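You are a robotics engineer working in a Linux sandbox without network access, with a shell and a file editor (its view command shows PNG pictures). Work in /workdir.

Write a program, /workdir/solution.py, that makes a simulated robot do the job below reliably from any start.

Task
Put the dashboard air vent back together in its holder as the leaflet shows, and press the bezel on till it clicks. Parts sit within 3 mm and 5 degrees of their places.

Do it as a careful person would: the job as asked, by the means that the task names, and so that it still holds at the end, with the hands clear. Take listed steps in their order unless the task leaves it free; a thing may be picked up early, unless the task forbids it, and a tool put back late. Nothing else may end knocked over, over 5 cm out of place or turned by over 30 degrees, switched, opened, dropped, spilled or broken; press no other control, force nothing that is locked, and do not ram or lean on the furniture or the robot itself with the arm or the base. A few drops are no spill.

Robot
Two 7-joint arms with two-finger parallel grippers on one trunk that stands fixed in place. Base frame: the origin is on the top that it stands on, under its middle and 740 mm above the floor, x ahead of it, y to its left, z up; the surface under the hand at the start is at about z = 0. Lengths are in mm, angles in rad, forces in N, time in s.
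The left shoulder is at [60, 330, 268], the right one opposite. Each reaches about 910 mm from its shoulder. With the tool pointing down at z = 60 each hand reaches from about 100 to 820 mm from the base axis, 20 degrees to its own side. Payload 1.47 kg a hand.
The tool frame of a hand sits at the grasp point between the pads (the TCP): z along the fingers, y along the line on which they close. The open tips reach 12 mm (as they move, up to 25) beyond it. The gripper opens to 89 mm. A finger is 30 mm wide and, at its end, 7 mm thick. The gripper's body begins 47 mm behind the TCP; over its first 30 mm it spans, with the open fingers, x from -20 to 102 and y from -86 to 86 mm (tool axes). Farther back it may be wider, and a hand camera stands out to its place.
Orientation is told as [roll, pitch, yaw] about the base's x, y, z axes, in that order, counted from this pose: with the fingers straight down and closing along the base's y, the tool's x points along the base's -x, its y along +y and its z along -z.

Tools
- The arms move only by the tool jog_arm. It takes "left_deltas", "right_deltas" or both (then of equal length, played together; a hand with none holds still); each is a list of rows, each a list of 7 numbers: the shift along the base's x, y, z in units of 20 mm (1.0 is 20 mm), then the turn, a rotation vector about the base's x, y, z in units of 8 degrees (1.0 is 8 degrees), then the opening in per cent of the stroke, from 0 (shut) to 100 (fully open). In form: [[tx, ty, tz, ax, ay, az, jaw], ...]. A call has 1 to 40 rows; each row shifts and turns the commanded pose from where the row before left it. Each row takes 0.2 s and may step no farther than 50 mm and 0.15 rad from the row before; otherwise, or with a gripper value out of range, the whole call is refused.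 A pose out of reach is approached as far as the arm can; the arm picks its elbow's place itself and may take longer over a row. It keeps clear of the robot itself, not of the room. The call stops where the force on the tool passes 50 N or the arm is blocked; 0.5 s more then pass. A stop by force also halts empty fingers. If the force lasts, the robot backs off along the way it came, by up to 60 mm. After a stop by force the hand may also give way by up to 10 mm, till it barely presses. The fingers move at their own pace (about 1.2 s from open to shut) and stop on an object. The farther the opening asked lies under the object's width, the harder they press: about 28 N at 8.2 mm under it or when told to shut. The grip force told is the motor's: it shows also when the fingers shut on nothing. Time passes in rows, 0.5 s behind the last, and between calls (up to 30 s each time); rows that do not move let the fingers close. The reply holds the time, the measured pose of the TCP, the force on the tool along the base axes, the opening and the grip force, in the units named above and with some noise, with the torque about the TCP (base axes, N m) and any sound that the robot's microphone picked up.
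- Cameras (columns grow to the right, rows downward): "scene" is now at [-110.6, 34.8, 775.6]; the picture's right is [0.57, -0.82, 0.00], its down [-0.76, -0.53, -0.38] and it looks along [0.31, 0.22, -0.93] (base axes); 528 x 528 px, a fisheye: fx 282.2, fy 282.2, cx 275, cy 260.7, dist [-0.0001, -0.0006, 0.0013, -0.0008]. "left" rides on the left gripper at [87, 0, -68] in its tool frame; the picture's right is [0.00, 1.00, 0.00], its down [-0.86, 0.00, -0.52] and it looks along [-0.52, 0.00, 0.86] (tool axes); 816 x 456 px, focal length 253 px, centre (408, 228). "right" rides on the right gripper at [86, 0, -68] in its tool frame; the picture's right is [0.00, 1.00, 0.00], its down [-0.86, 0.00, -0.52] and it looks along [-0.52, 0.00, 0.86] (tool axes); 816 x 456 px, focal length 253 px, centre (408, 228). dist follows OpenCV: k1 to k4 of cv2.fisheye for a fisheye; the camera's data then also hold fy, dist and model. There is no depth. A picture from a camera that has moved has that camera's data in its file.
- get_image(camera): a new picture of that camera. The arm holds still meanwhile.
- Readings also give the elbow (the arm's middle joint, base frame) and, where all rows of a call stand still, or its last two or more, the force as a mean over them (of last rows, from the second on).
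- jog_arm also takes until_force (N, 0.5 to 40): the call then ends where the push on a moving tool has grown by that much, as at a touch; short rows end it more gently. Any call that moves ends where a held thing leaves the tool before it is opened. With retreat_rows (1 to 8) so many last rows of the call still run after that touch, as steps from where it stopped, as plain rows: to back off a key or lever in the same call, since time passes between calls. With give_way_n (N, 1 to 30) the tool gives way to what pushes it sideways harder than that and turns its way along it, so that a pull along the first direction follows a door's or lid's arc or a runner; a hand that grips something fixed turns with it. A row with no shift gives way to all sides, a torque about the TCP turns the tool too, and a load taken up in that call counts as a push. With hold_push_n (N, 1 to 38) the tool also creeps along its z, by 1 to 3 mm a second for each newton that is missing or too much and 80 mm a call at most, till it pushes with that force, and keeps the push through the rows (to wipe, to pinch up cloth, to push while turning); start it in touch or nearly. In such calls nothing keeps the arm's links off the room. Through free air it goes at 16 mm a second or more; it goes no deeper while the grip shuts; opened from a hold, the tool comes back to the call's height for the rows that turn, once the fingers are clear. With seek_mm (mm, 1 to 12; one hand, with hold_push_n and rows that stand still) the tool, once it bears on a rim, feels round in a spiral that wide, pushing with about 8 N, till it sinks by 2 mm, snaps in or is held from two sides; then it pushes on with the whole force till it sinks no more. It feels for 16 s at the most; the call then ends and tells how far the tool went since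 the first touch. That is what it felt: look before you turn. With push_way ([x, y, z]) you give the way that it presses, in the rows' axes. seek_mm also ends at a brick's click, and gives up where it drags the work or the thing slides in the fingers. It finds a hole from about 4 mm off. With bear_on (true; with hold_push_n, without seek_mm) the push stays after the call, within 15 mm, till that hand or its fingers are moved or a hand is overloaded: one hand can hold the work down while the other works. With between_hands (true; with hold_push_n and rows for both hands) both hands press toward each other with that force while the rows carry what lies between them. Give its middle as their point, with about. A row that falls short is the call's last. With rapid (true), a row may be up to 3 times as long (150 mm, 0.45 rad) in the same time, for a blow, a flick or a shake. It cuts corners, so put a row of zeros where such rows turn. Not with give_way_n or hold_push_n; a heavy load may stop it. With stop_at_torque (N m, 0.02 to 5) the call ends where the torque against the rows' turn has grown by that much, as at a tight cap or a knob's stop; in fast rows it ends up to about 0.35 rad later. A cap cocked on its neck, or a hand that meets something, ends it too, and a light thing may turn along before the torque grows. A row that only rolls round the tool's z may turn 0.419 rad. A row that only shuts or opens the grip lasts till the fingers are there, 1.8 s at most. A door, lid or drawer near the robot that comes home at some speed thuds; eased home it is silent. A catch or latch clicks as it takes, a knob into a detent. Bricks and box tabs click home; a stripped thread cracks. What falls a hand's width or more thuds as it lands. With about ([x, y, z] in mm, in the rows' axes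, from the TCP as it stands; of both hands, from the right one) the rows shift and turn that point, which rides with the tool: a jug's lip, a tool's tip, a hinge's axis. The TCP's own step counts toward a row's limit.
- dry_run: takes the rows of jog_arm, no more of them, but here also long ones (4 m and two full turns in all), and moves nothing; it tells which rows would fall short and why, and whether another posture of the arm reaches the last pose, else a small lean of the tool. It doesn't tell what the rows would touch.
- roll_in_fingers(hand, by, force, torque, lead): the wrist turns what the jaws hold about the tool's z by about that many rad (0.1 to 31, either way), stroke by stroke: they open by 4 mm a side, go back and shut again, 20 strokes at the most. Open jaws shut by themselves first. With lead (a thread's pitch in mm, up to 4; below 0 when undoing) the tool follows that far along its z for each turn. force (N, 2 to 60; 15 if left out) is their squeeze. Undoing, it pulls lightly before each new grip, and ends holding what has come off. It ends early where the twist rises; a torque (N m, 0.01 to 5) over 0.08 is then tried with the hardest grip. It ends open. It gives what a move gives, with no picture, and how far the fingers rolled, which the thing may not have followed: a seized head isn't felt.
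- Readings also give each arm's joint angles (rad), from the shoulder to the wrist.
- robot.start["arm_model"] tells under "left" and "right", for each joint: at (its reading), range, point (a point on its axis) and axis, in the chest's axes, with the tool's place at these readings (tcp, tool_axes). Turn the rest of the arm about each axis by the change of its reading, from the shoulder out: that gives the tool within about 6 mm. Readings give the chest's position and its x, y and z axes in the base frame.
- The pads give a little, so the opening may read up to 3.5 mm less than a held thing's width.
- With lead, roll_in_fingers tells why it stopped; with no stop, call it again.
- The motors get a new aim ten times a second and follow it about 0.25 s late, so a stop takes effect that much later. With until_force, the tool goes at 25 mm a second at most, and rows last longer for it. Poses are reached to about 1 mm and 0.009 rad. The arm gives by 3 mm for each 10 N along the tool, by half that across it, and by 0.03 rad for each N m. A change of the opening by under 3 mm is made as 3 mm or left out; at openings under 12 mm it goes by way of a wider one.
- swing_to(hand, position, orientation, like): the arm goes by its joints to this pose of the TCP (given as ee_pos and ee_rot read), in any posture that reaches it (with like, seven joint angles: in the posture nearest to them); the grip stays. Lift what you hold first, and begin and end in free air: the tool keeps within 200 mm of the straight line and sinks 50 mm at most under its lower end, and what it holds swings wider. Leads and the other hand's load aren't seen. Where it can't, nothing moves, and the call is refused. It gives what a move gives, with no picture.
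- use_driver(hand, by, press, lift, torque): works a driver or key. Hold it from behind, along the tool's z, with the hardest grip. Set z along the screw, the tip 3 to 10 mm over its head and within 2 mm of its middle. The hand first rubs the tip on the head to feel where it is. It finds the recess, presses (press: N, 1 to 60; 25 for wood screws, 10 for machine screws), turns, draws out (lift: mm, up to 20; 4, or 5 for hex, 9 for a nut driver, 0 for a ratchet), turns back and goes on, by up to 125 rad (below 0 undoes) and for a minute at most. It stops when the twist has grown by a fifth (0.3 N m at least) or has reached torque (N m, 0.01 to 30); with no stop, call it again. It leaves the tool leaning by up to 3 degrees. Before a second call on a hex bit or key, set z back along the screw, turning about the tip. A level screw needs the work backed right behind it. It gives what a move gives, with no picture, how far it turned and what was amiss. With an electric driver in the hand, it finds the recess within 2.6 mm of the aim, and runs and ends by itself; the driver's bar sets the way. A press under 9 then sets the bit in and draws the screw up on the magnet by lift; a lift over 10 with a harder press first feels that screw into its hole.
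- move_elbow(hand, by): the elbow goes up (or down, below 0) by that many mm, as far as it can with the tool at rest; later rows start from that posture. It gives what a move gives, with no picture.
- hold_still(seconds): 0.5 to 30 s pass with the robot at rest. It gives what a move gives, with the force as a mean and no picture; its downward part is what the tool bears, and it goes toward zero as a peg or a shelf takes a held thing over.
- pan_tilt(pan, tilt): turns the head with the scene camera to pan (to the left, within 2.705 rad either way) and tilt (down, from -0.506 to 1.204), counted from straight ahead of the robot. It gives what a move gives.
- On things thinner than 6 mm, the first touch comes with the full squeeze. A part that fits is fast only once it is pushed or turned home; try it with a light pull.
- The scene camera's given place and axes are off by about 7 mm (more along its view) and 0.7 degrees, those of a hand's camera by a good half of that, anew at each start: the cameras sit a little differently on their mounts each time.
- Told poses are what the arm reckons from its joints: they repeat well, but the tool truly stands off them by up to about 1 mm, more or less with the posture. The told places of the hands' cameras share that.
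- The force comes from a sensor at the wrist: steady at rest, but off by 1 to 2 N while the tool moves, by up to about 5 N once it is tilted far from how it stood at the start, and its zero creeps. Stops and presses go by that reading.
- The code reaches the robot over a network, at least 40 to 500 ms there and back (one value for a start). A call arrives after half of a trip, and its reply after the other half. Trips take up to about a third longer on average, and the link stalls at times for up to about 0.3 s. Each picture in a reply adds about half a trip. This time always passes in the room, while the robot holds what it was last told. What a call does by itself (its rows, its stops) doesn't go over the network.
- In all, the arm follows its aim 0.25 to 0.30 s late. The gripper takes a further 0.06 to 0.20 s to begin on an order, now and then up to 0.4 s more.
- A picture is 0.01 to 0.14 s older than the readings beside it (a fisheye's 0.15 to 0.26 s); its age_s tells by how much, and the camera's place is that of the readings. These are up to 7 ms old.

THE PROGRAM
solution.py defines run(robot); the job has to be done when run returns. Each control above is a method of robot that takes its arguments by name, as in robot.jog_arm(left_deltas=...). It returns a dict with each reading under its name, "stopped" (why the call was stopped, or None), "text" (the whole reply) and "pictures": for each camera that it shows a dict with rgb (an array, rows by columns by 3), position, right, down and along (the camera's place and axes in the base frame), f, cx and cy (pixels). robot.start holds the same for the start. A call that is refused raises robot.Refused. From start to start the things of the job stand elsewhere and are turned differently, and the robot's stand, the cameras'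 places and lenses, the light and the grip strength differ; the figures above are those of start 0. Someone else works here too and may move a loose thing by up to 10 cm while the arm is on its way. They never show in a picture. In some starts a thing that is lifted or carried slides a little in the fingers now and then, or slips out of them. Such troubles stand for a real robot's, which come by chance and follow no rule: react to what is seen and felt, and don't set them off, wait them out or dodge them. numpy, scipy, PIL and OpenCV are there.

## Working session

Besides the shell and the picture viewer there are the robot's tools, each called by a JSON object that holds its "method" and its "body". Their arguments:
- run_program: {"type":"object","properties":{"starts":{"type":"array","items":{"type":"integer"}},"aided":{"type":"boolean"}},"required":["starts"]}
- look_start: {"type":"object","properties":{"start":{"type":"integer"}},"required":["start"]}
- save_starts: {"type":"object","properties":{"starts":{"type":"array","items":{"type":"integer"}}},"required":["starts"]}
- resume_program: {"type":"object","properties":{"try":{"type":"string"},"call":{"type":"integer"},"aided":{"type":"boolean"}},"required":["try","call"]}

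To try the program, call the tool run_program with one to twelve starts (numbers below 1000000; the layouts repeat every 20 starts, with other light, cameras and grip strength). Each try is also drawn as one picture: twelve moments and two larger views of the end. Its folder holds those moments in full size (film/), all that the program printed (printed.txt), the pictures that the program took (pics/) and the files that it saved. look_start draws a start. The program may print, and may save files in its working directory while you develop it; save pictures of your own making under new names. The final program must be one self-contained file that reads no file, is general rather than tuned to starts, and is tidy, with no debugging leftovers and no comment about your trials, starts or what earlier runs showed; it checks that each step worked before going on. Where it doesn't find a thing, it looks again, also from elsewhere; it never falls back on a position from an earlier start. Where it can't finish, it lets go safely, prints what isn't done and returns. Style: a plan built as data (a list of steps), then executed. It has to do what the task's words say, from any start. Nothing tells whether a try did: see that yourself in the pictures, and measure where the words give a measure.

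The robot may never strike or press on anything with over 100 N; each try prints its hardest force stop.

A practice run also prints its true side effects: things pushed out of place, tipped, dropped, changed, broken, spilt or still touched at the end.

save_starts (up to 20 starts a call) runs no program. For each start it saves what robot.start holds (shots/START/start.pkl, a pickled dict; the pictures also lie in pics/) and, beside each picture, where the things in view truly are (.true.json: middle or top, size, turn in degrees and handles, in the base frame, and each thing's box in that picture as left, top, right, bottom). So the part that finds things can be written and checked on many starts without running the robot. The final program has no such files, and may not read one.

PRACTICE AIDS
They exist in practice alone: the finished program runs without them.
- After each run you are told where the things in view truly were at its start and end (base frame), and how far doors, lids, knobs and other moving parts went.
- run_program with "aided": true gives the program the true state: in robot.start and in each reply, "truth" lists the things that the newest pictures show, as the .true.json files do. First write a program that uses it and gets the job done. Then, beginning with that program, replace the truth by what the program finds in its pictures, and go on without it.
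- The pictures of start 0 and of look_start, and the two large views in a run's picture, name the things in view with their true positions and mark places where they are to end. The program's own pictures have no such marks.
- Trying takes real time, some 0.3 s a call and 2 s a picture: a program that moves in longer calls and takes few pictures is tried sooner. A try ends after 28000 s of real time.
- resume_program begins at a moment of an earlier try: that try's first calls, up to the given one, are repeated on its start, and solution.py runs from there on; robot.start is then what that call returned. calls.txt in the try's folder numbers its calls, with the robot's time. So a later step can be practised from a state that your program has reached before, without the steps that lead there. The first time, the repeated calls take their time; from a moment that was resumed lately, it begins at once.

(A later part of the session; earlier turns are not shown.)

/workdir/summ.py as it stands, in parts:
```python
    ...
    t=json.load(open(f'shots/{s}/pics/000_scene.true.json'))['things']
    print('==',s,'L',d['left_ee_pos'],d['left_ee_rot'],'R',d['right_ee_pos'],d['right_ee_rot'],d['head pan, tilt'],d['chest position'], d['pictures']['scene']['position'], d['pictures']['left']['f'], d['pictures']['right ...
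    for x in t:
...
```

View /workdir/pics/m2.png

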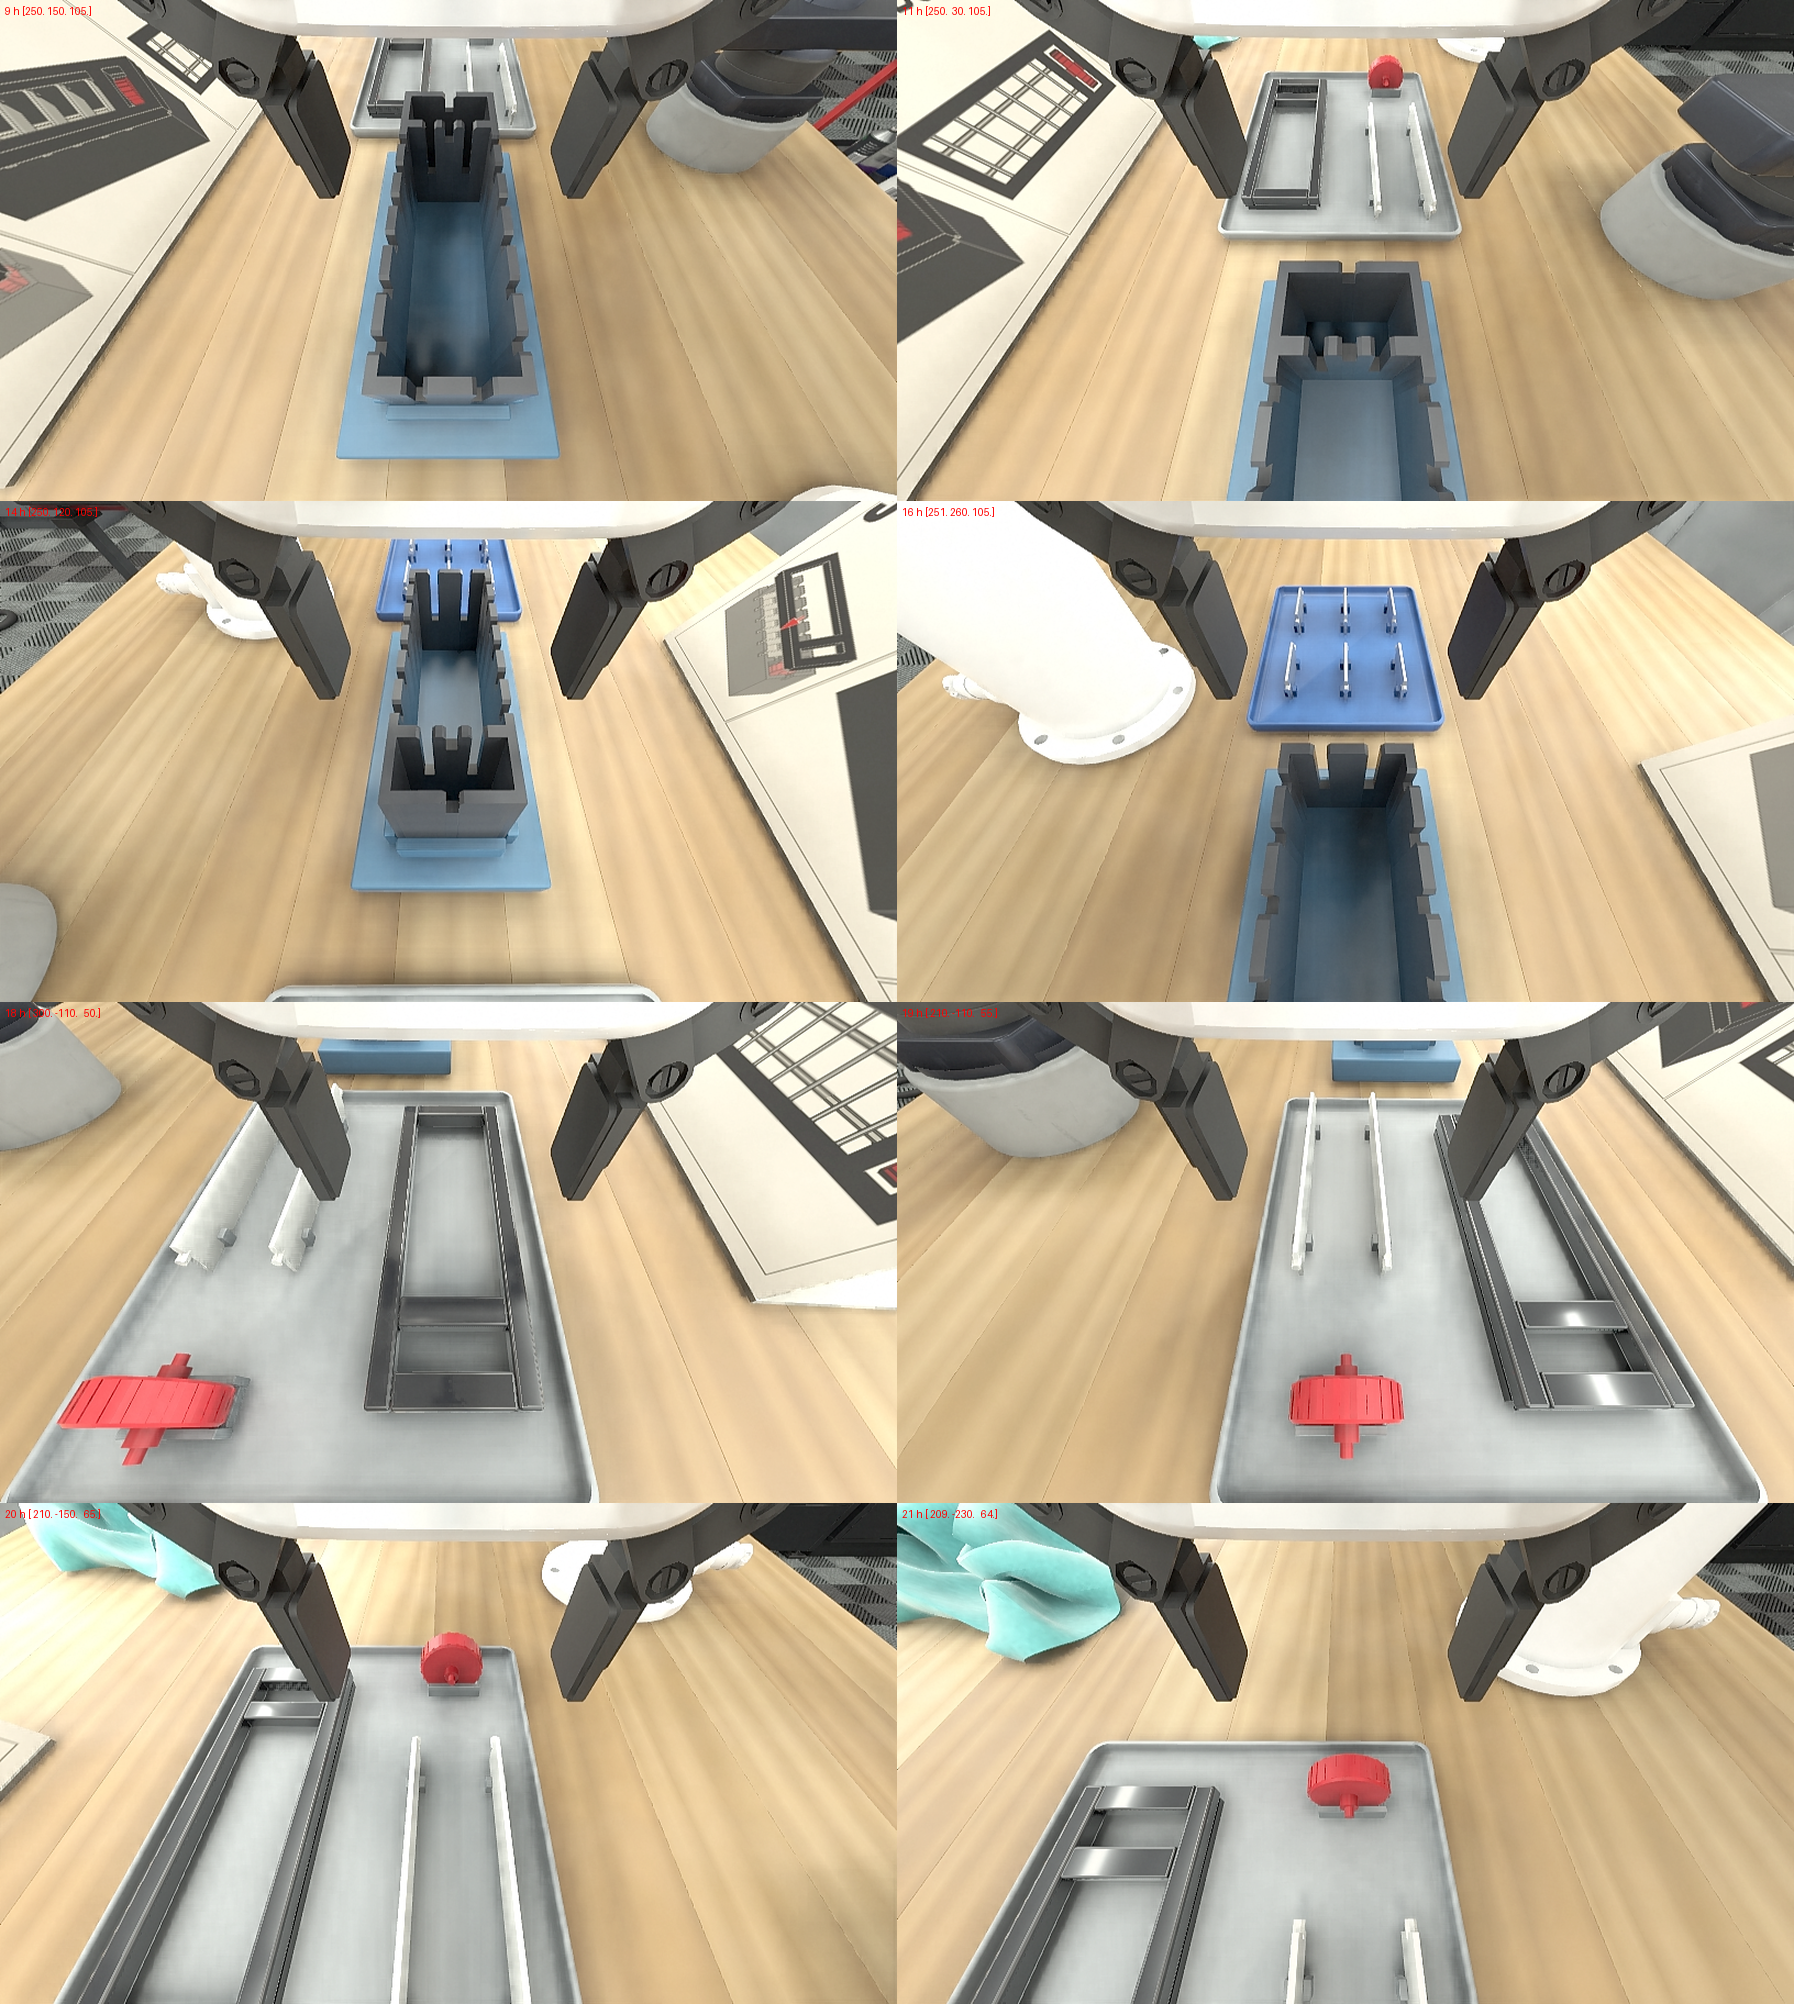

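View /workdir/pics/m.png

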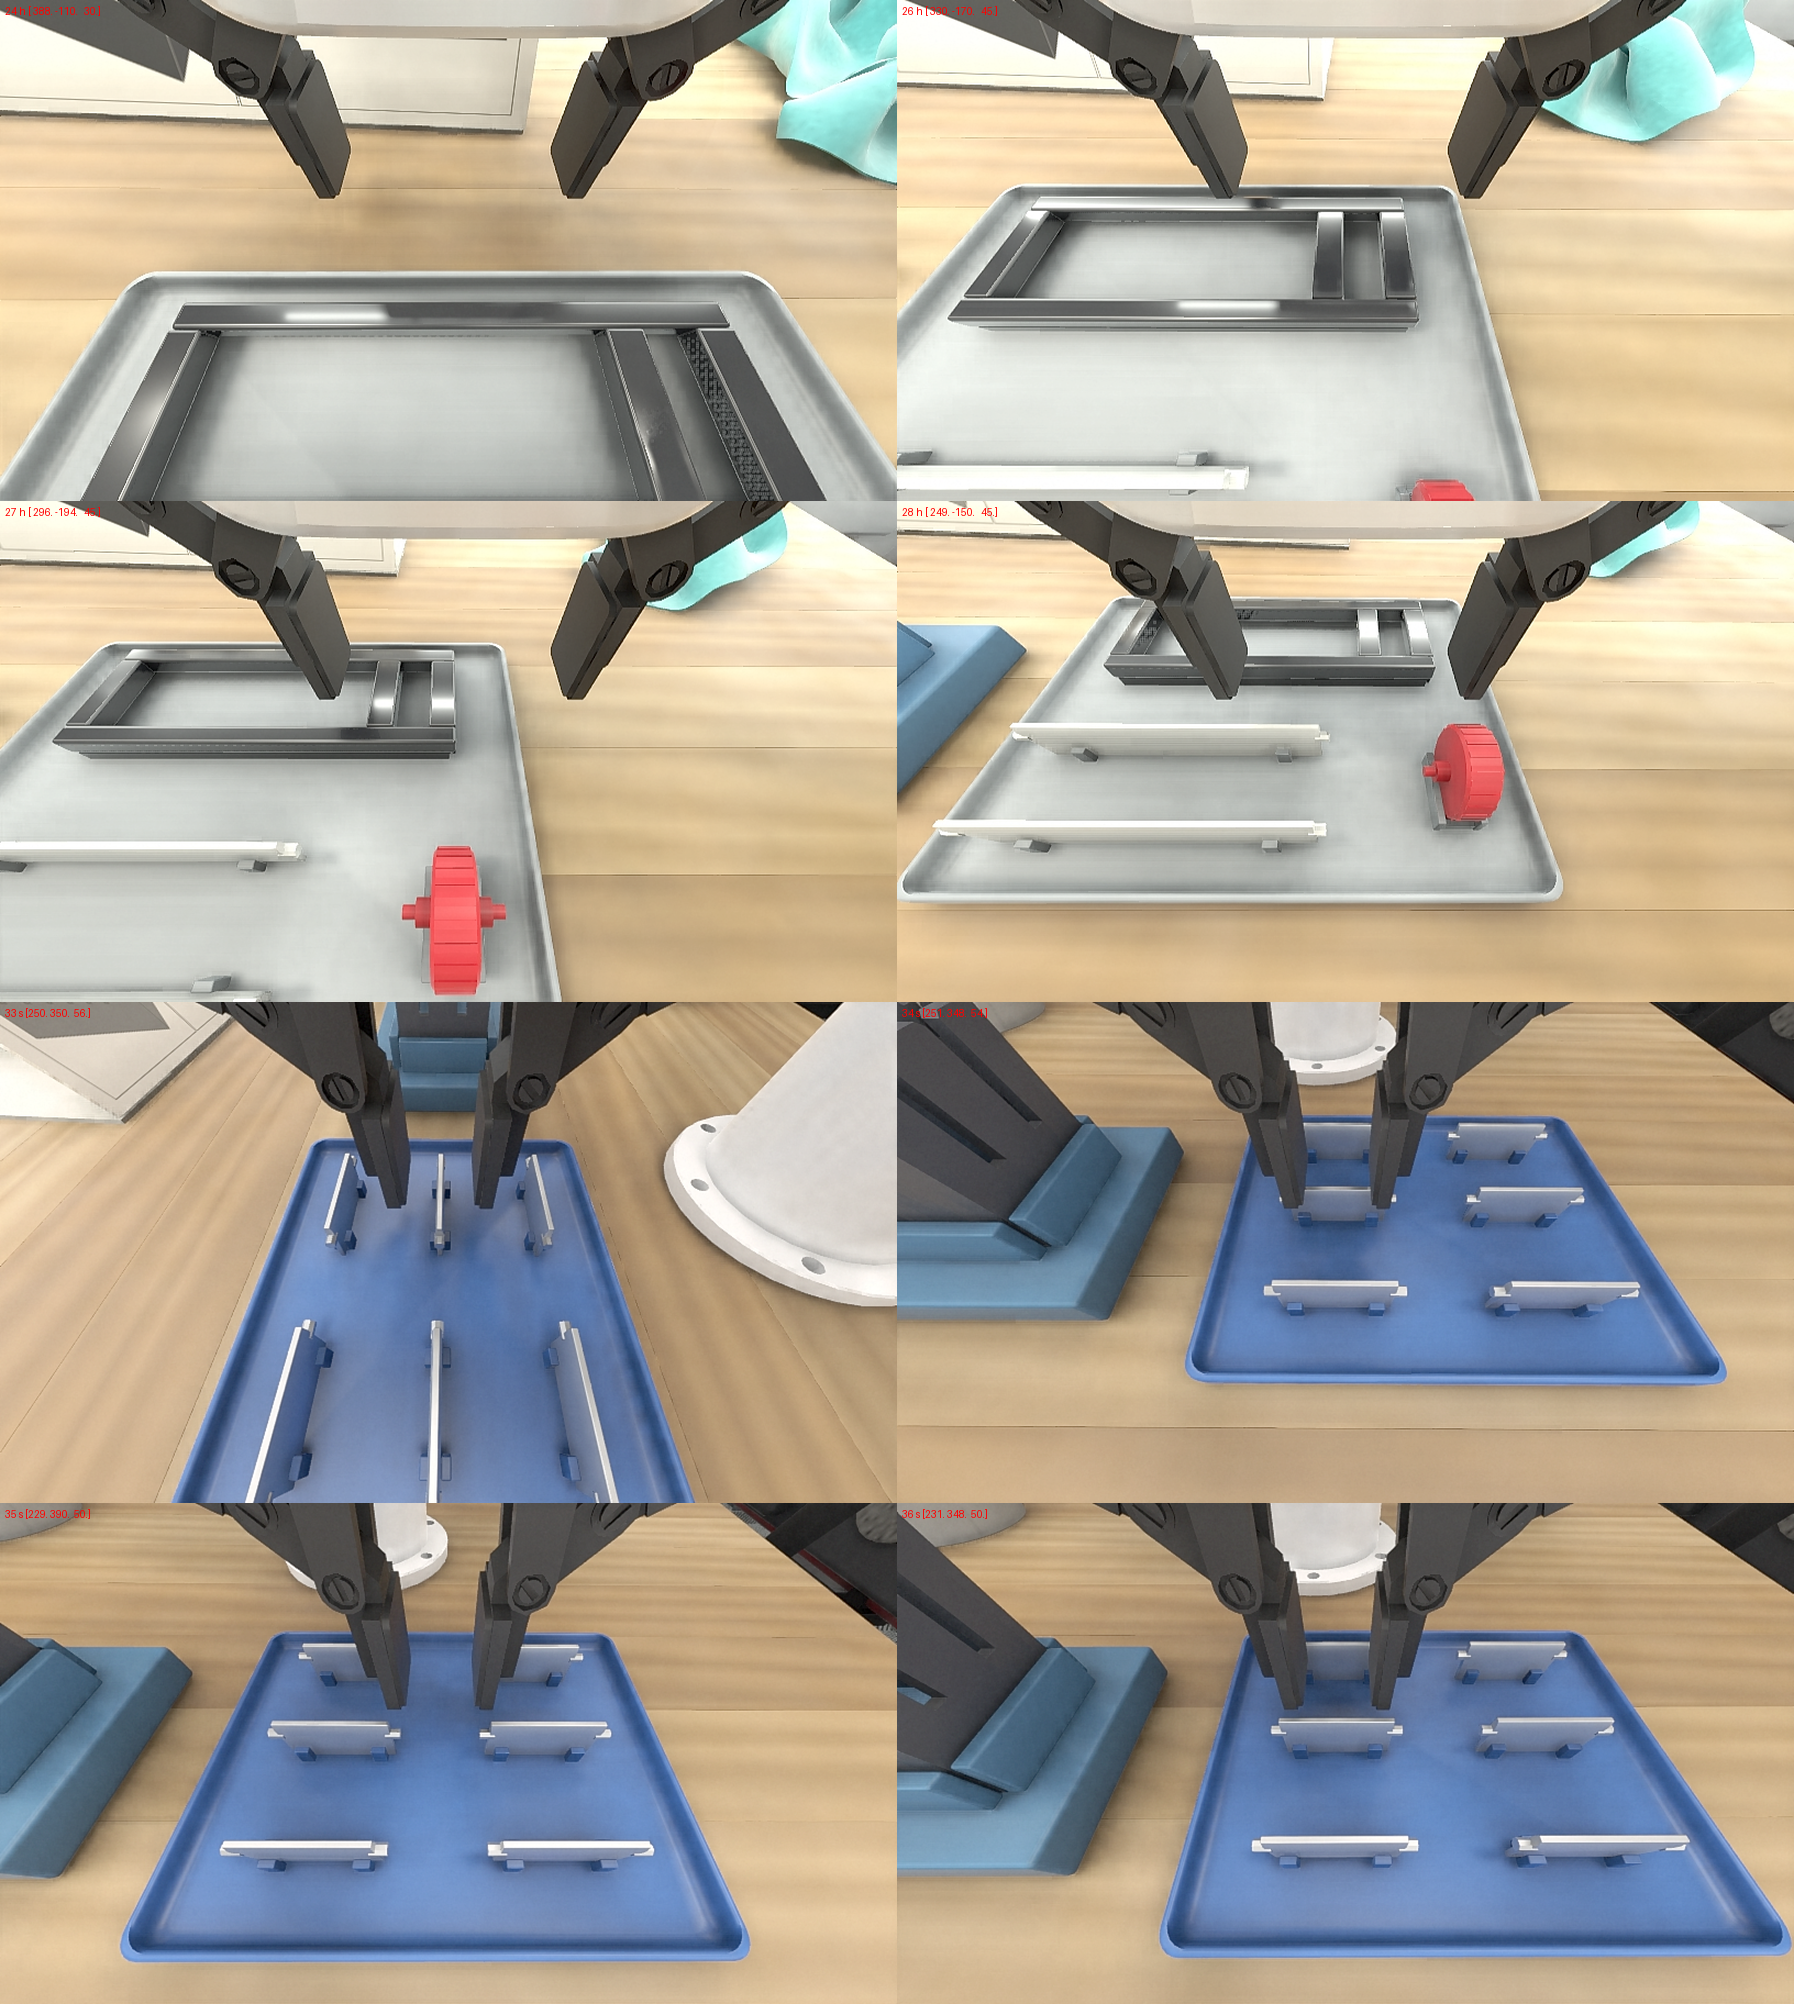

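```bash
cd /workdir; cat > pg.py <<'E'
"""photogrammetry helpers (development only)"""
import numpy as np, cv2, pickle
from scipy.spatial.transform import Rotation as Rot
from scipy.optimize import least_squares
from scipy.ndimage import map_coordinates, gaussian_filter
def camRT(p,c=np.zeros(7)):
    R=np.array([p['right'],p['down'],p['along']],float).T
    U,_,Vt=np.linalg.svd(R); R=U@Vt
    t=np.array(p['position'],float)+R@c[:3]
    return R@Rot.from_rotvec(c[3:6]).as_matrix(),t
def proj(p,X,c=np.zeros(7)):
    R,t=camRT(p,c); q=(np.asarray(X,float)-t)@R
    f=p['f']*(1+(c[6] if len(c)>6 else 0))
    return np.stack([f*q[...,0]/q[...,2]+p['cx']-.5,f*q[...,1]/q[...,2]+p['cy']-.5],-1)
def rectify(p,c,o,ex,ey,nx,ny,res):
    u,v=np.meshgrid(np.arange(nx)*res,np.arange(ny)*res)
    X=np.array(o,float)+u[...,None]*np.array(ex,float)+v[...,None]*np.array(ey,float)
    uv=proj(p,X,c).astype(np.float32)
    return cv2.remap(np.asarray(p['rgb']),uv[...,0],uv[...,1],cv2.INTER_CUBIC)
def grid(im,res,u0,v0,du,dv,step=5,gam=0.7):
    im=((im/255.)**gam*255).astype(np.uint8).copy()
    h,w=im.shape[:2]
    ov=im.copy()
    for k in range(-2000,2000,step):
        x=(k-u0)/du/res
        if 0<=x<w:
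            cv2.line(ov,(int(round(x)),0),(int(round(x)),h),(255,255,0) if k%10 else (255,0,0),1)
            if k%10==0: cv2.putText(im,str(k),(int(x)+2,12),0,0.4,(255,0,0),1);cv2.putText(ov,str(k),(int(x)+2,12),0,0.4,(255,0,0),1)
        y=(k-v0)/dv/res
        if 0<=y<h:
            cv2.line(ov,(0,int(round(y))),(w,int(round(y))),(255,255,0) if k%10 else (255,0,0),1)
            if k%10==0: cv2.putText(im,str(k),(2,int(y)-2),0,0.4,(255,0,0),1);cv2.putText(ov,str(k),(2,int(y)-2),0,0.4,(255,0,0),1)
    return cv2.addWeighted(im,0.7,ov,0.3,0)
def save(name,im): cv2.imwrite('/workdir/pics/'+name,im[...,::-1])
def sample(segs,ds=2.0,margin=0.7):
    P=[];D=[];I=[];T=[]
    for i,(a,b) in enumerate(segs):
        a=np.array(a,float);b=np.array(b,float);l=np.linalg.norm(b-a)
        n=max(1,int((l-2*margin)/ds)+1); t=(margin+(l-2*margin)*(np.arange(n)+.5)/n)/l
        I+= [i]*n; T+=list(t)
    return np.array(I),np.array(T)
def pts(segs,I,T):
    S=np.array(segs,float); D=S[I,1]-S[I,0]
    return S[I,0]+T[:,None]*D, D/np.linalg.norm(D,axis=1)[:,None]
def hidden(X,eye,boxes,shrink=0.3):
    if not len(boxes): return np.zeros(len(X),bool)
    B=np.array(boxes,float); lo=B[:,0]+shrink; hi=B[:,1]-shrink
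    d=(eye-X); d[np.abs(d)<1e-9]=1e-9
    t0=(lo[None]-X[:,None])/d[:,None]; t1=(hi[None]-X[:,None])/d[:,None]
    a=np.minimum(t0,t1).max(2); b=np.maximum(t0,t1).min(2)
    return ((a<b)&(b>0)&(a<1)).any(1)
def prep(p):
    if 'g' not in p: p['g']=gaussian_filter(np.sqrt(np.asarray(p['rgb'],np.float32)+8),(0.7,0.7,0))
    return p['g']
def search(p,uv,n,rng,sig=None):
    g=prep(p); s=np.arange(-rng-1,rng+1.01,0.5); tg=np.stack([-n[:,1],n[:,0]],1)
    acc=0
    for k in (-1,0,1):
        q=uv[:,None]+s[None,:,None]*n[:,None]+k*tg[:,None]
        acc=acc+np.stack([map_coordinates(g[...,ch],[q[...,1],q[...,0]],order=1,mode='nearest') for ch in range(3)],-1)/3
    gr=np.linalg.norm(acc[:,2:]-acc[:,:-2],axis=-1); ss=s[1:-1]
    pk=np.zeros_like(gr); pk[:,1:-1]=np.where((gr[:,1:-1]>=gr[:,2:])&(gr[:,1:-1]>gr[:,:-2]),gr[:,1:-1],0)
    sc=np.minimum(pk,1.0)*np.exp(-0.5*(ss/(sig or rng*0.8))**2)
    k=np.clip(sc.argmax(1),1,gr.shape[1]-2); r=np.arange(len(k))
    a,b,c=gr[r,k-1],gr[r,k],gr[r,k+1]
    off=ss[k]+0.5*np.clip(0.5*(a-c)/np.minimum(a-2*b+c,-1e-9),-1,1)
    return off,pk[r,k]
def fmask(p,uv):
    u=uv[:,0]-408; v=uv[:,1]
    if p['width']>80: return (v>415)|((v>270)&(abs(u)>85)&(abs(u)<125+(v-270)*1.15))
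    return (v>415)|((v>258)&(abs(u)<60+(v-258)*1.0))
def fit(views,model,par,free,c,cfree,ranges=(8,5,3,2,1.5,1.5),ds=2.0,thr=0.15,verbose=True,pervw=0):
    par=dict(par); c=np.array(c,float); pv=np.zeros((len(views),3))
    for rng in ranges:
        segs,boxes=model(par); I,T=sample(segs,ds); X,D=pts(segs,I,T); obs=[]
        for vi,p in enumerate(views):
            R,t=camRT(p,c); ok=((X-t)@R[:,2]>15)
            Xv=X-pv[vi]
            uv=proj(p,Xv,c); d=proj(p,Xv+0.1*D,c)-uv; L=np.linalg.norm(d,axis=1); d/=L[:,None]+1e-12
            ok&=(uv[:,0]>4)&(uv[:,0]<811)&(uv[:,1]>4)&(uv[:,1]<451)&~fmask(p,uv)&(L>0.04)
            ok&=~hidden(X,t,boxes)
            idx=np.nonzero(ok)[0]; n=np.stack([-d[idx,1],d[idx,0]],1)
            if len(idx)==0: obs.append((idx,n,np.zeros((0,2)),np.zeros(0))); continue
            off,st=search(p,uv[idx],n,rng); k=st>thr
            obs.append((idx[k],n[k],(uv[idx]+off[:,None]*n)[k],np.sqrt(np.minimum(st[k],1))))
        def unpack(x):
            q=dict(par); q.update(zip(free,x[:len(free)])); cc=c.copy(); cc[cfree]=x[len(free):len(free)+len(cfree)]
            return q,cc,(x[len(free)+len(cfree):].reshape(-1,3) if pervw else pv)
        x0=np.array([par[k] for k in free]+list(c[cfree])+(list(pv.ravel()) if pervw else []))
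        def res(x):
            q,cc,w=unpack(x); X,_=pts(model(q)[0],I,T)
            r=[((proj(p,X[o[0]]-w[i],cc)-o[2])*o[1]).sum(1)*o[3] for i,(p,o) in enumerate(zip(views,obs))]
            return np.concatenate(r+[(x-x0)[:len(free)]*0.05,w.ravel()*pervw])
        s=least_squares(res,x0,loss='soft_l1' if rng>3 else 'cauchy',f_scale=max(0.3,rng/6),max_nfev=12,x_scale='jac'); par,c,pv=unpack(s.x)
        if verbose: print(rng,len(s.fun),'mad',np.median(abs(s.fun)).round(3))
    if pervw and verbose: print(pv.round(2))
    return par,c
def draw(p,model,par,c,sc=2,crop=None):
    segs,boxes=model(par); I,T=sample(segs,0.6,0.05); X,D=pts(segs,I,T); R,t=camRT(p,c)
    ok=((X-t)@R[:,2]>15)&~hidden(X,t,boxes); uv=proj(p,X[ok],c)
    im=cv2.resize(((np.asarray(p['rgb'])/255.)**0.7*255).astype(np.uint8),None,fx=sc,fy=sc,interpolation=cv2.INTER_CUBIC)
    q=np.round((uv+.5)*sc-.5).astype(int); k=(q[:,0]>=0)&(q[:,0]<im.shape[1])&(q[:,1]>=0)&(q[:,1]<im.shape[0]); q=q[k]
    im[q[:,1],q[:,0]]=(0,255,0)
    if crop and len(q):
        a=np.maximum(q.min(0)-20,0); b=q.max(0)+20; im=im[a[1]:b[1],a[0]:b[0]]
    return im[::-1,::-1]
def tile(ims,cols):
    h=max(i.shape[0] for i in ims); w=max(i.shape[1] for i in ims); W=np.zeros((h*((len(ims)+cols-1)//cols),w*cols,3),np.uint8)
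    for k,i in enumerate(ims): W[(k//cols)*h:(k//cols)*h+i.shape[0],(k%cols)*w:(k%cols)*w+i.shape[1]]=i
    return W
def rect(x0,x1,y0,y1,z): return [((x0,y0,z),(x1,y0,z)),((x1,y0,z),(x1,y1,z)),((x1,y1,z),(x0,y1,z)),((x0,y1,z),(x0,y0,z))]
E
cat > m1.py <<'E'
from pg import *
L=pickle.load(open('runs/005_start0/log.pkl','rb'))
def model(q):
    x,y=q['x'],q['y']
    s=rect(x-27,x+27,y-83,y+83,q['z'])+rect(x-52,x+52,y-105,y+105,q['zb'])
    s+=[((x+a,y+b,40),(x+a,y+b,82)) for a in(-27,27) for b in(-83,83)]
    b=[((x-27,y-83,20),(x+27,y+83,q['z'])),((x-52,y-105,0),(x+52,y+105,q['zb']))]
    return s,b
V=[L[i] for i in (0,4,5,6,7,8,9,10,12,13,14,15)]
par,c=fit(V,model,dict(x=250,y=150,z=82,zb=20),['x','y','z','zb'],np.zeros(7),[0,1,2,3,4,5],ranges=(12,10,8,5,3,2,1.5))
print(par,c)
np.save('c_right.npy',c)
save('m.png',tile([draw(L[i],model,par,c,1) for i in (0,5,6,9,12,14)],2))
E
python3 m1.py
```

```text
12 4748 mad 0.775
10 3235 mad 0.552
8 4852 mad 0.3
5 4721 mad 0.289
3 4673 mad 0.263
2 4601 mad 0.247
1.5 4517 mad 0.23
{'x': np.float64(250.46218931469068), 'y': np.float64(149.87278228567254), 'z': np.float64(102.9232511754854), 'zb': np.float64(39.21401191820604)} [ 2.00458758e+00  1.02964741e+01 -2.26620002e+01 -4.93984915e-03
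 -6.99068539e-03 -5.39430561e-04  0.00000000e+00]
```

View /workdir/pics/m.png

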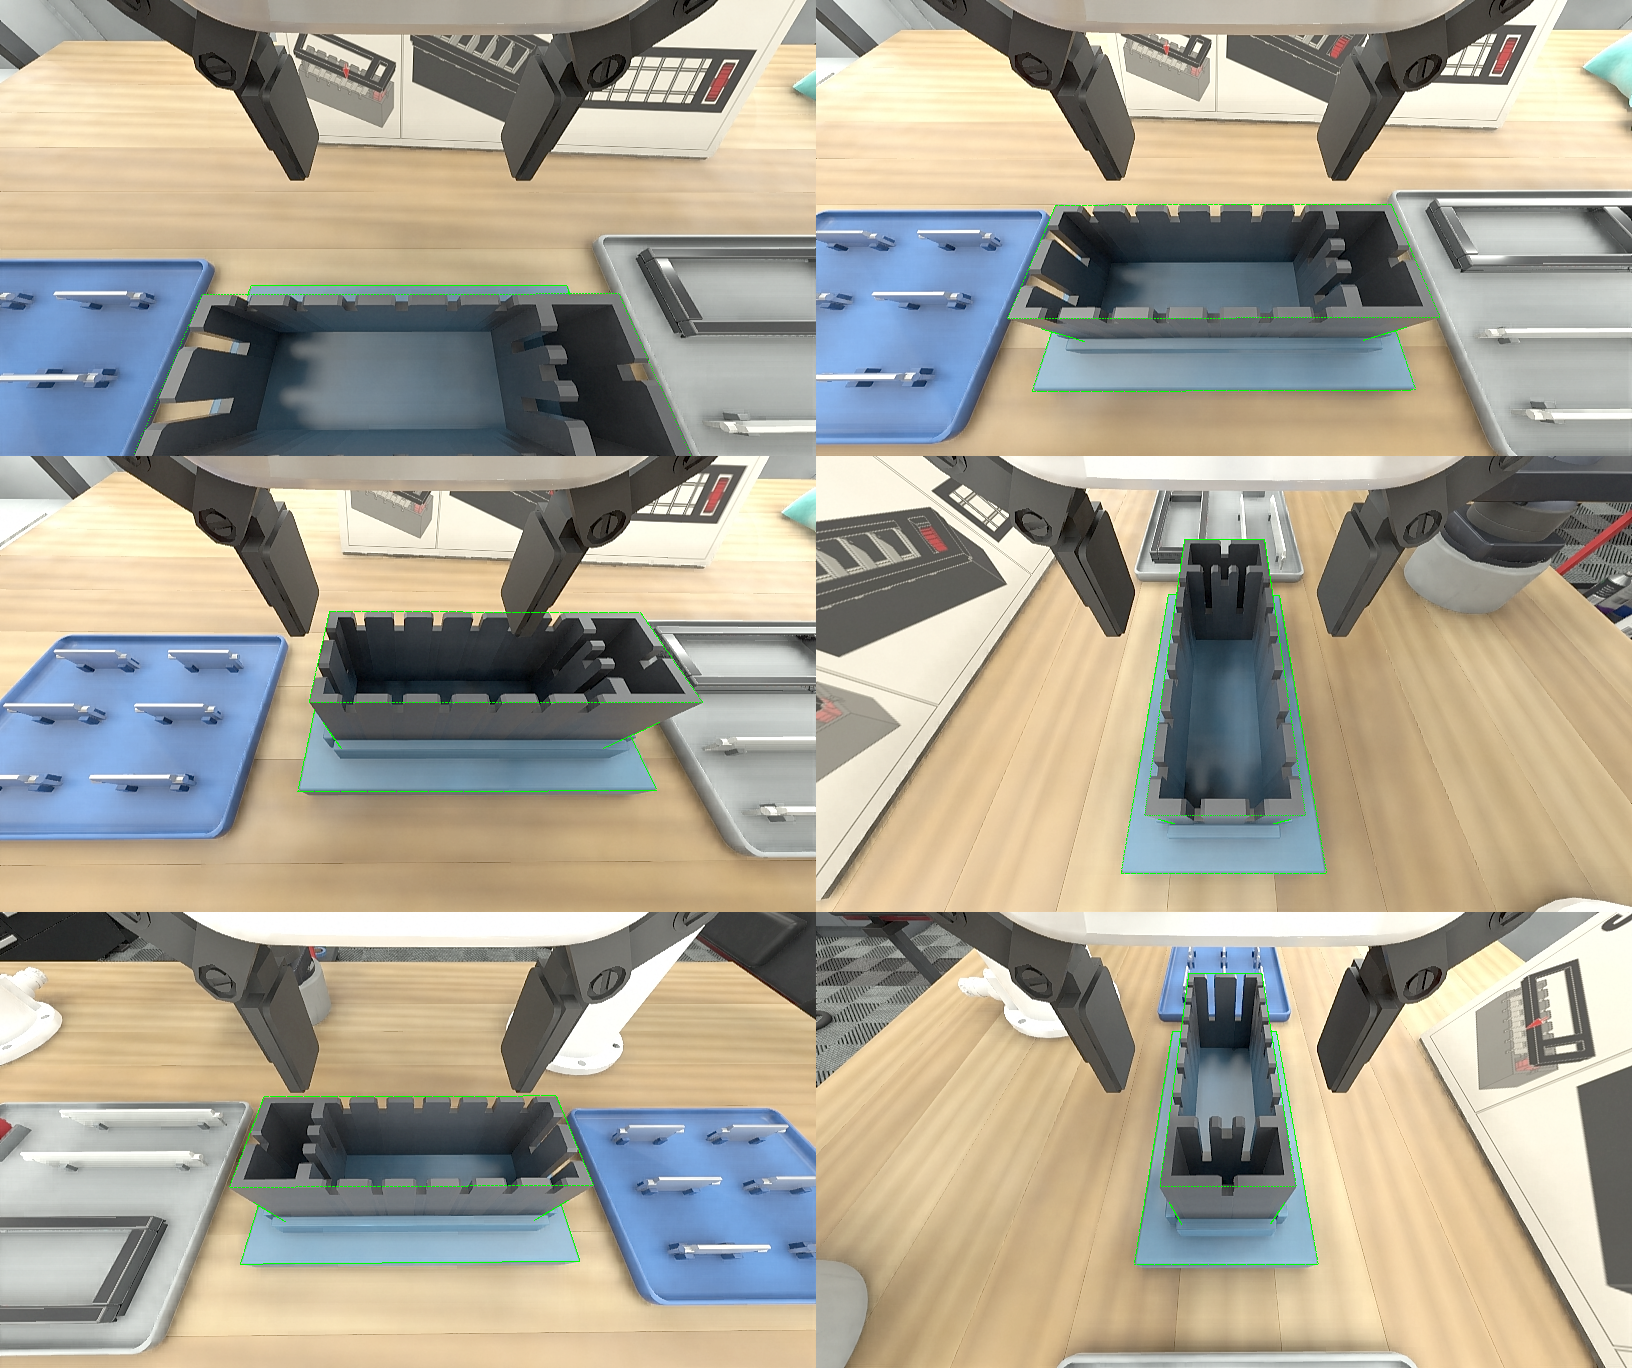

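```bash
cd /workdir; cat > m1.py <<'E'
from pg import *
L=pickle.load(open('runs/005_start0/log.pkl','rb'))
def model(q):
    x,y=q['x'],q['y']
    s=rect(x-27,x+27,y-83,y+83,q['z'])+rect(x-52,x+52,y-105,y+105,q['zb'])
    b=[((x-27,y-83,20),(x+27,y+83,q['z'])),((x-52,y-105,0),(x+52,y+105,q['zb']))]
    return s,b
V=[L[i] for i in (0,4,5,6,7,8,9,10,12,13,14,15)]
par,c=fit(V,model,dict(x=250,y=150,z=82,zb=20),['x','y','zb'],np.zeros(7),[0,1,2,3,4,5],ranges=(12,10,8,5,3,2,1.5))
print(par,c)
par,c=fit(V,model,par,['x','y','zb'],c,[0,1,2,3,4,5,6],ranges=(2,1.5),pervw=3)
print(par,c)
np.save('c_right.npy',c)
x,y=par['x'],par['y']; r=0.1
a=grid(rectify(L[5],c,(x+32,y+88,82),(0,-1,0),(-1,0,0),1760,640,r),r,88,32,-1,-1)
b=grid(rectify(L[6],c,(x+22,y+88,88),(0,-1,0),(0,0,-1),1760,250,r),r,88,88,-1,-1)
d=grid(rectify(L[14],c,(x-32,y+78,88),(1,0,0),(0,0,-1),640,600,r),r,-32,88,1,-1)
e=grid(rectify(L[9],c,(x+32,y-46,88),(-1,0,0),(0,0,-1),640,600,r),r,32,88,-1,-1)
save('m.png',np.vstack([a,b,np.hstack([d,e,np.zeros((600,480,3),np.uint8)])]))
E
python3 m1.py
```

```text
12 4452 mad 0.845
10 4480 mad 0.301
8 4490 mad 0.284
5 4460 mad 0.273
3 4414 mad 0.258
2 4347 mad 0.246
1.5 4280 mad 0.236
{'x': np.float64(250.47214360986575), 'y': np.float64(149.90671832731053), 'z': 82, 'zb': np.float64(18.348443795464743)} [ 2.01604651e+00 -4.85935825e-01 -4.75331897e+00 -4.70150367e-03
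 -7.02368732e-03 -4.47784696e-04  0.00000000e+00]
2 4347 mad 0.17
1.5 4298 mad 0.146
[[ 0.22  0.46 -0.13]
 [-0.09 -0.01 -0.26]
 [-0.03  0.05 -0.31]
 [ 0.06  0.2  -0.1 ]
 [-0.04 -0.04  0.01]
 [ 0.02 -0.38  0.1 ]
 [-0.02 -0.19  0.09]
 [ 0.01  0.14  0.02]
 [-0.07 -0.01  0.13]
 [ 0.11  0.08 -0.29]
 [ 0.05 -0.13  0.08]
 [-0.02 -0.27 -0.21]]
{'x': np.float64(250.46980840294836), 'y': np.float64(149.84954394970083), 'z': 82, 'zb': np.float64(18.379257549350285)} [ 2.00480142e+00 -3.86913468e-01 -4.40673711e+00 -3.98495236e-03
 -6.97021623e-03 -5.96954481e-04 -2.90926705e-03]
```

View /workdir/pics/m.png

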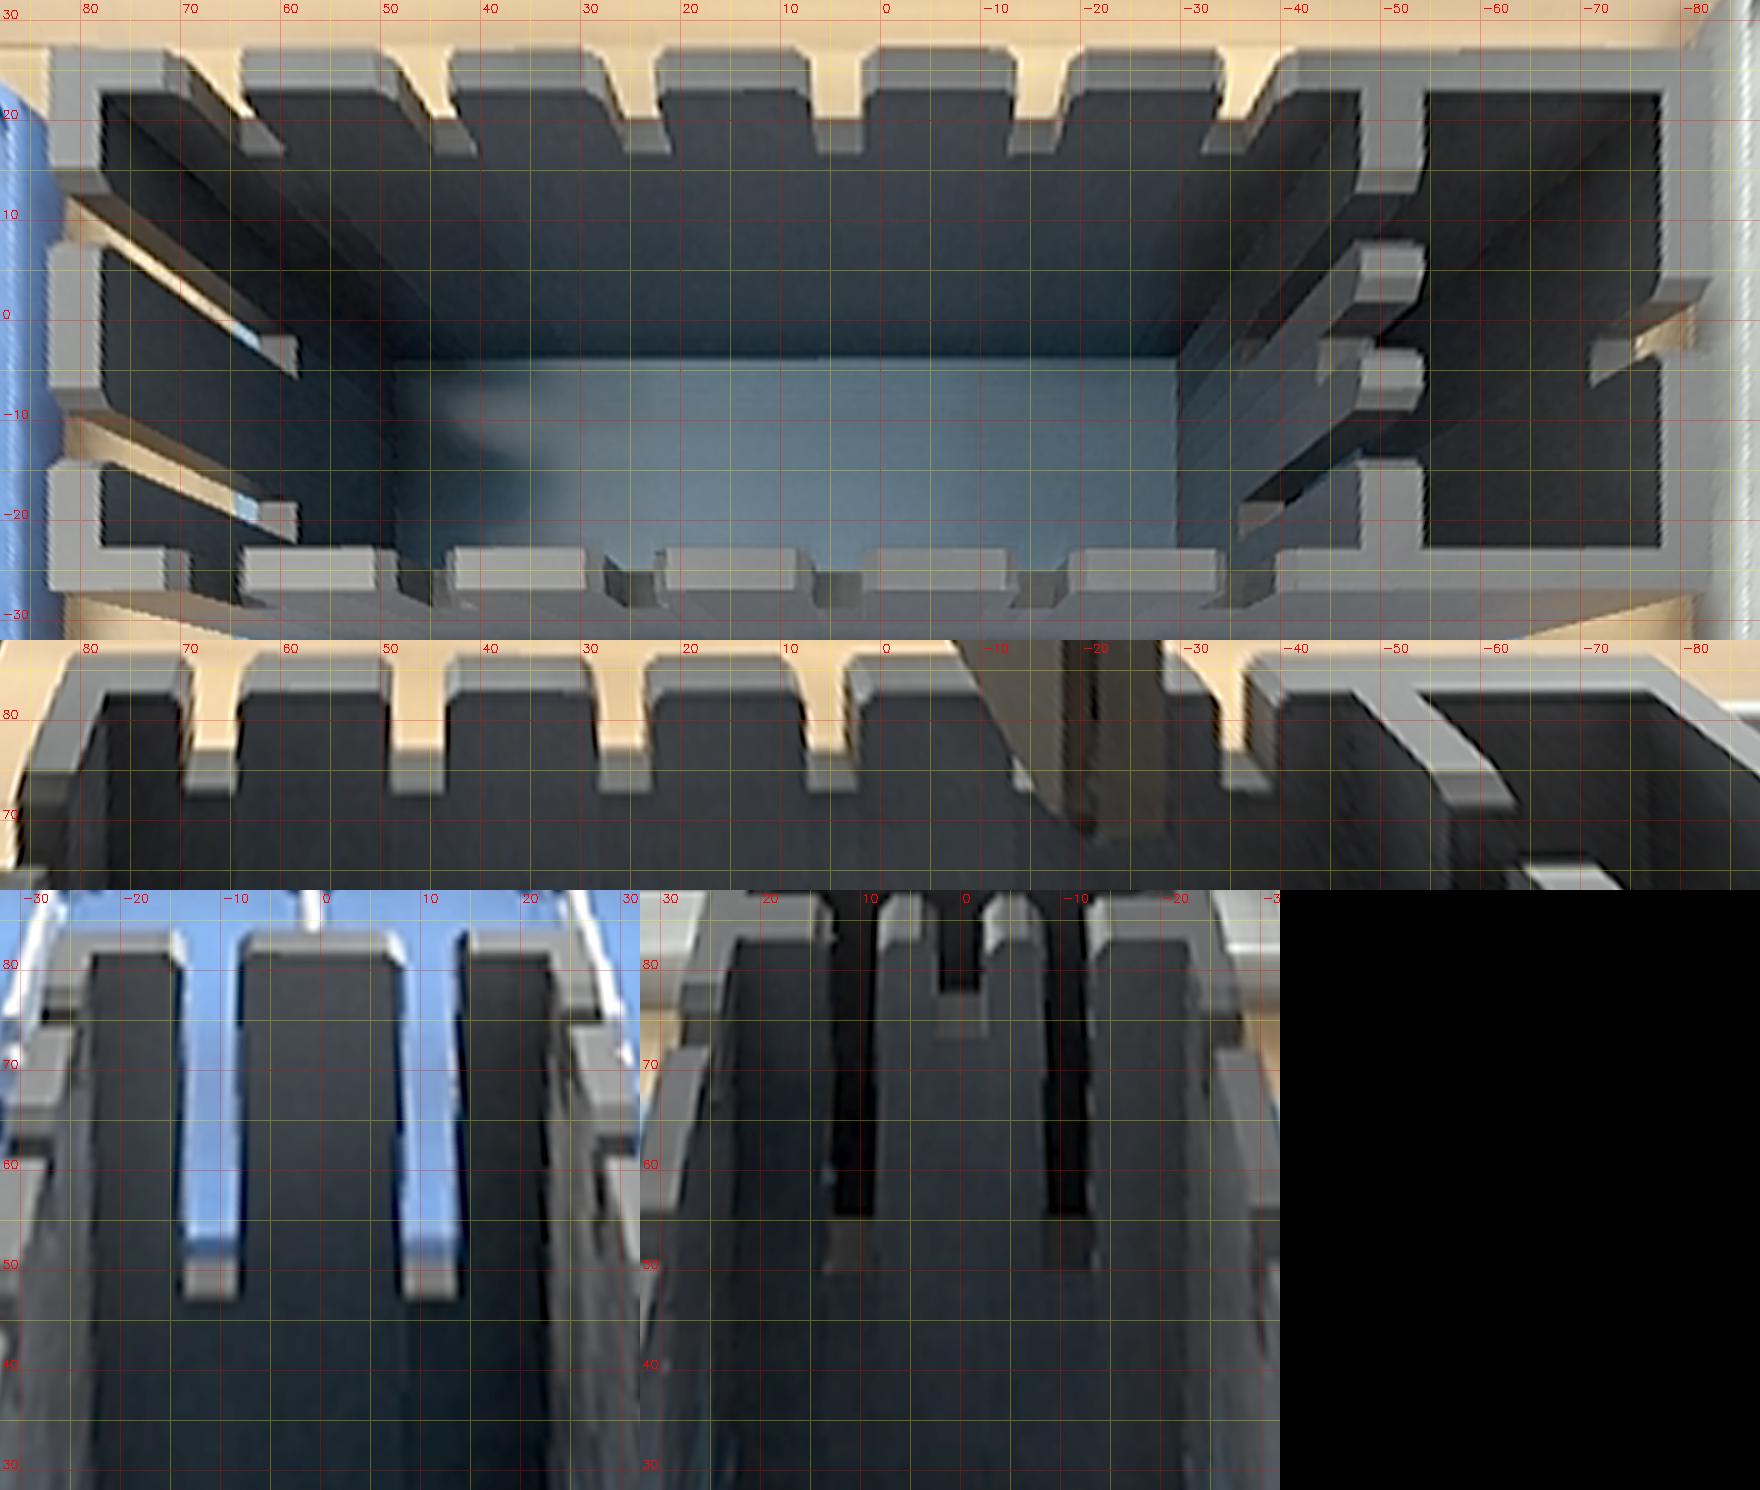

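```bash
cd /workdir; cat > m2.py <<'E'
from pg import *
L=pickle.load(open('runs/005_start0/log.pkl','rb'))
def wall(along,c0,c1,a0,a1,notches,top,ch,chz):
    """wall running along axis 'along' from a0..a1, thickness c0..c1"""
    P=(lambda a,c,z:(a,c,z)) if along==0 else (lambda a,c,z:(c,a,z))
    s=[];b=[];last=a0;lastb=a0
    for (m,w,zb) in sorted(notches):
        for c in (c0,c1):
            s+=[(P(last,c,top),P(m-w/2-ch,c,top)),(P(m-w/2,c,zb),P(m+w/2,c,zb))]
            s+=[(P(m+k*w/2,c,zb),P(m+k*w/2,c,top-chz)) for k in(-1,1)]
        s+=[(P(m+k*(w/2+ch),c0,top),P(m+k*(w/2+ch),c1,top)) for k in(-1,1)]
        s+=[(P(m+k*(w/2),c0,top-chz),P(m+k*(w/2),c1,top-chz)) for k in(-1,1)]
        b+=[(P(lastb,c0,20),P(m-w/2,c1,top-chz)),(P(last,c0,20),P(m-w/2-ch,c1,top)),(P(m-w/2-1,c0,20),P(m+w/2+1,c1,zb))]
        last=m+w/2+ch; lastb=m+w/2
    s+=[(P(last,c,top),P(a1,c,top)) for c in (c0,c1)]
    b+=[(P(lastb,c0,20),P(a1,c1,top-chz)),(P(last,c0,20),P(a1,c1,top))]
    return s,b
def model(q):
    S=[];B=[]
    def add(r): S.extend(r[0]);B.extend(r[1])
    N=[(q['s0']+q['pitch']*k,q['w'],q['zs']) for k in np.arange(6)-2.5]
    k=(q['z'],q['ch'],q['chz'])
    add(wall(1,q['wi'],q['wo'],-q['lo'],q['lo'],N,*k)); add(wall(1,-q['wo'],-q['wi'],-q['lo'],q['lo'],N,*k))
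    Vn=[(-q['vx'],q['wv'],q['zv']),(q['vx'],q['wv'],q['zv'])]; Wn=[(0,q['ww'],q['zw'])]
    add(wall(0,q['li'],q['lo'],-23,23,Vn,*k)); add(wall(0,q['d1'],q['d0'],-23,23,Vn+Wn,*k)); add(wall(0,-q['lo'],-q['li2'],-23,23,Wn,*k))
    o=np.array([q['x'],q['y'],0])
    return np.array(S)+o,np.array(B)+o
if __name__=='__main__':
    V=[L[i] for i in range(17)]
    par=dict(x=250.47,y=149.85,z=82,s0=15,pitch=21,w=5.2,zs=72,ch=1.5,chz=1.5,wi=23,wo=27,lo=83,li=78,li2=78,d0=-48,d1=-54,vx=11,wv=5.2,zv=48,ww=5.2,zw=72)
    c=np.load('c_right.npy')
    par,c=fit(V,model,par,[k for k in par if k not in('z',)],c,[0,1,2,3,4,5,6],ranges=(2.5,2,1.5),pervw=3,ds=2.5,thr=0.2)
    print({k:round(float(v),2) for k,v in par.items()},c.round(4))
    np.save('c_right.npy',c)
E
time python3 m2.py
```

```text
2.5 9474 mad 0.151
2 9381 mad 0.134
1.5 9291 mad 0.131
[[-0.01  0.38  0.05]
 [-0.04 -0.07  0.04]
 [-0.12 -0.02 -0.09]
 [ 0.18  0.03 -0.08]
 [-0.22 -0.01 -0.2 ]
 [-0.09 -0.03 -0.12]
 [-0.06  0.08  0.01]
 [ 0.01 -0.06  0.05]
 [ 0.05 -0.18  0.13]
 [ 0.03 -0.04  0.1 ]
 [ 0.04  0.15  0.03]
 [ 0.2  -0.01 -0.04]
 [-0.1   0.    0.21]
 [ 0.2  -0.03 -0.36]
 [ 0.08  0.33 -0.04]
 [ 0.04  0.05 -0.3 ]
 [-0.04  0.18  0.5 ]]
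{'x': 250.48, 'y': 149.78, 'z': 82.0, 's0': 14.98, 'pitch': 21.0, 'w': 5.14, 'zs': 71.97, 'ch': 1.5, 'chz': 1.54, 'wi': 22.93, 'wo': 26.99, 'lo': 82.98, 'li': 77.92, 'li2': 77.89, 'd0': -47.94, 'd1': -54.07, 'vx': 10.99, 'wv': 5.16, 'zv': 47.99, 'ww': 5.13, 'zw': 71.97} [ 1.9717e+00 -5.9610e-01 -4.4967e+00 -5.7000e-03 -6.8000e-03 -5.0000e-04
 -9.0000e-04]
real	0m4.683s
user	0m7.946s
sys	0m0.202s
```

```bash
cd /workdir; cat > m3.py <<'E'
from pg import *
L=pickle.load(open('runs/005_start0/log.pkl','rb'))
c=np.load('c_right.npy')
r=0.1
# vane side (plane x=227-2), wheel side, wheel top, bezel top
a=grid(rectify(L[28],c,(227-1,-76+75,35),(0,-1,0),(0,0,-1),1500,400,r),r,75,35,-1,-1,gam=1.5)
b=grid(rectify(L[27],c,(227+15,-76-40,22),(0,-1,0),(-1,0,0),400,400,r),r,-40,15,-1,-1,gam=1.5)
w1=grid(rectify(L[19],c,(209-25,-194+20,22),(1,0,0),(0,-1,0),500,400,r),r,-25,20,1,-1,gam=1)
w2=grid(rectify(L[20],c,(209+30,-194+6,45),(-1,0,0),(0,0,-1),600,400,r),r,30,45,-1,-1,gam=1)
z=grid(rectify(L[26],c,(301+35,-110+90,18),(0,-1,0),(-1,0,0),1500,580,0.12),0.12,90,35,-1,-1)
save('m.png',np.vstack([a,np.hstack([b,w1,w2]),z]))
E
python3 m3.py
```

```text
(no output)
```

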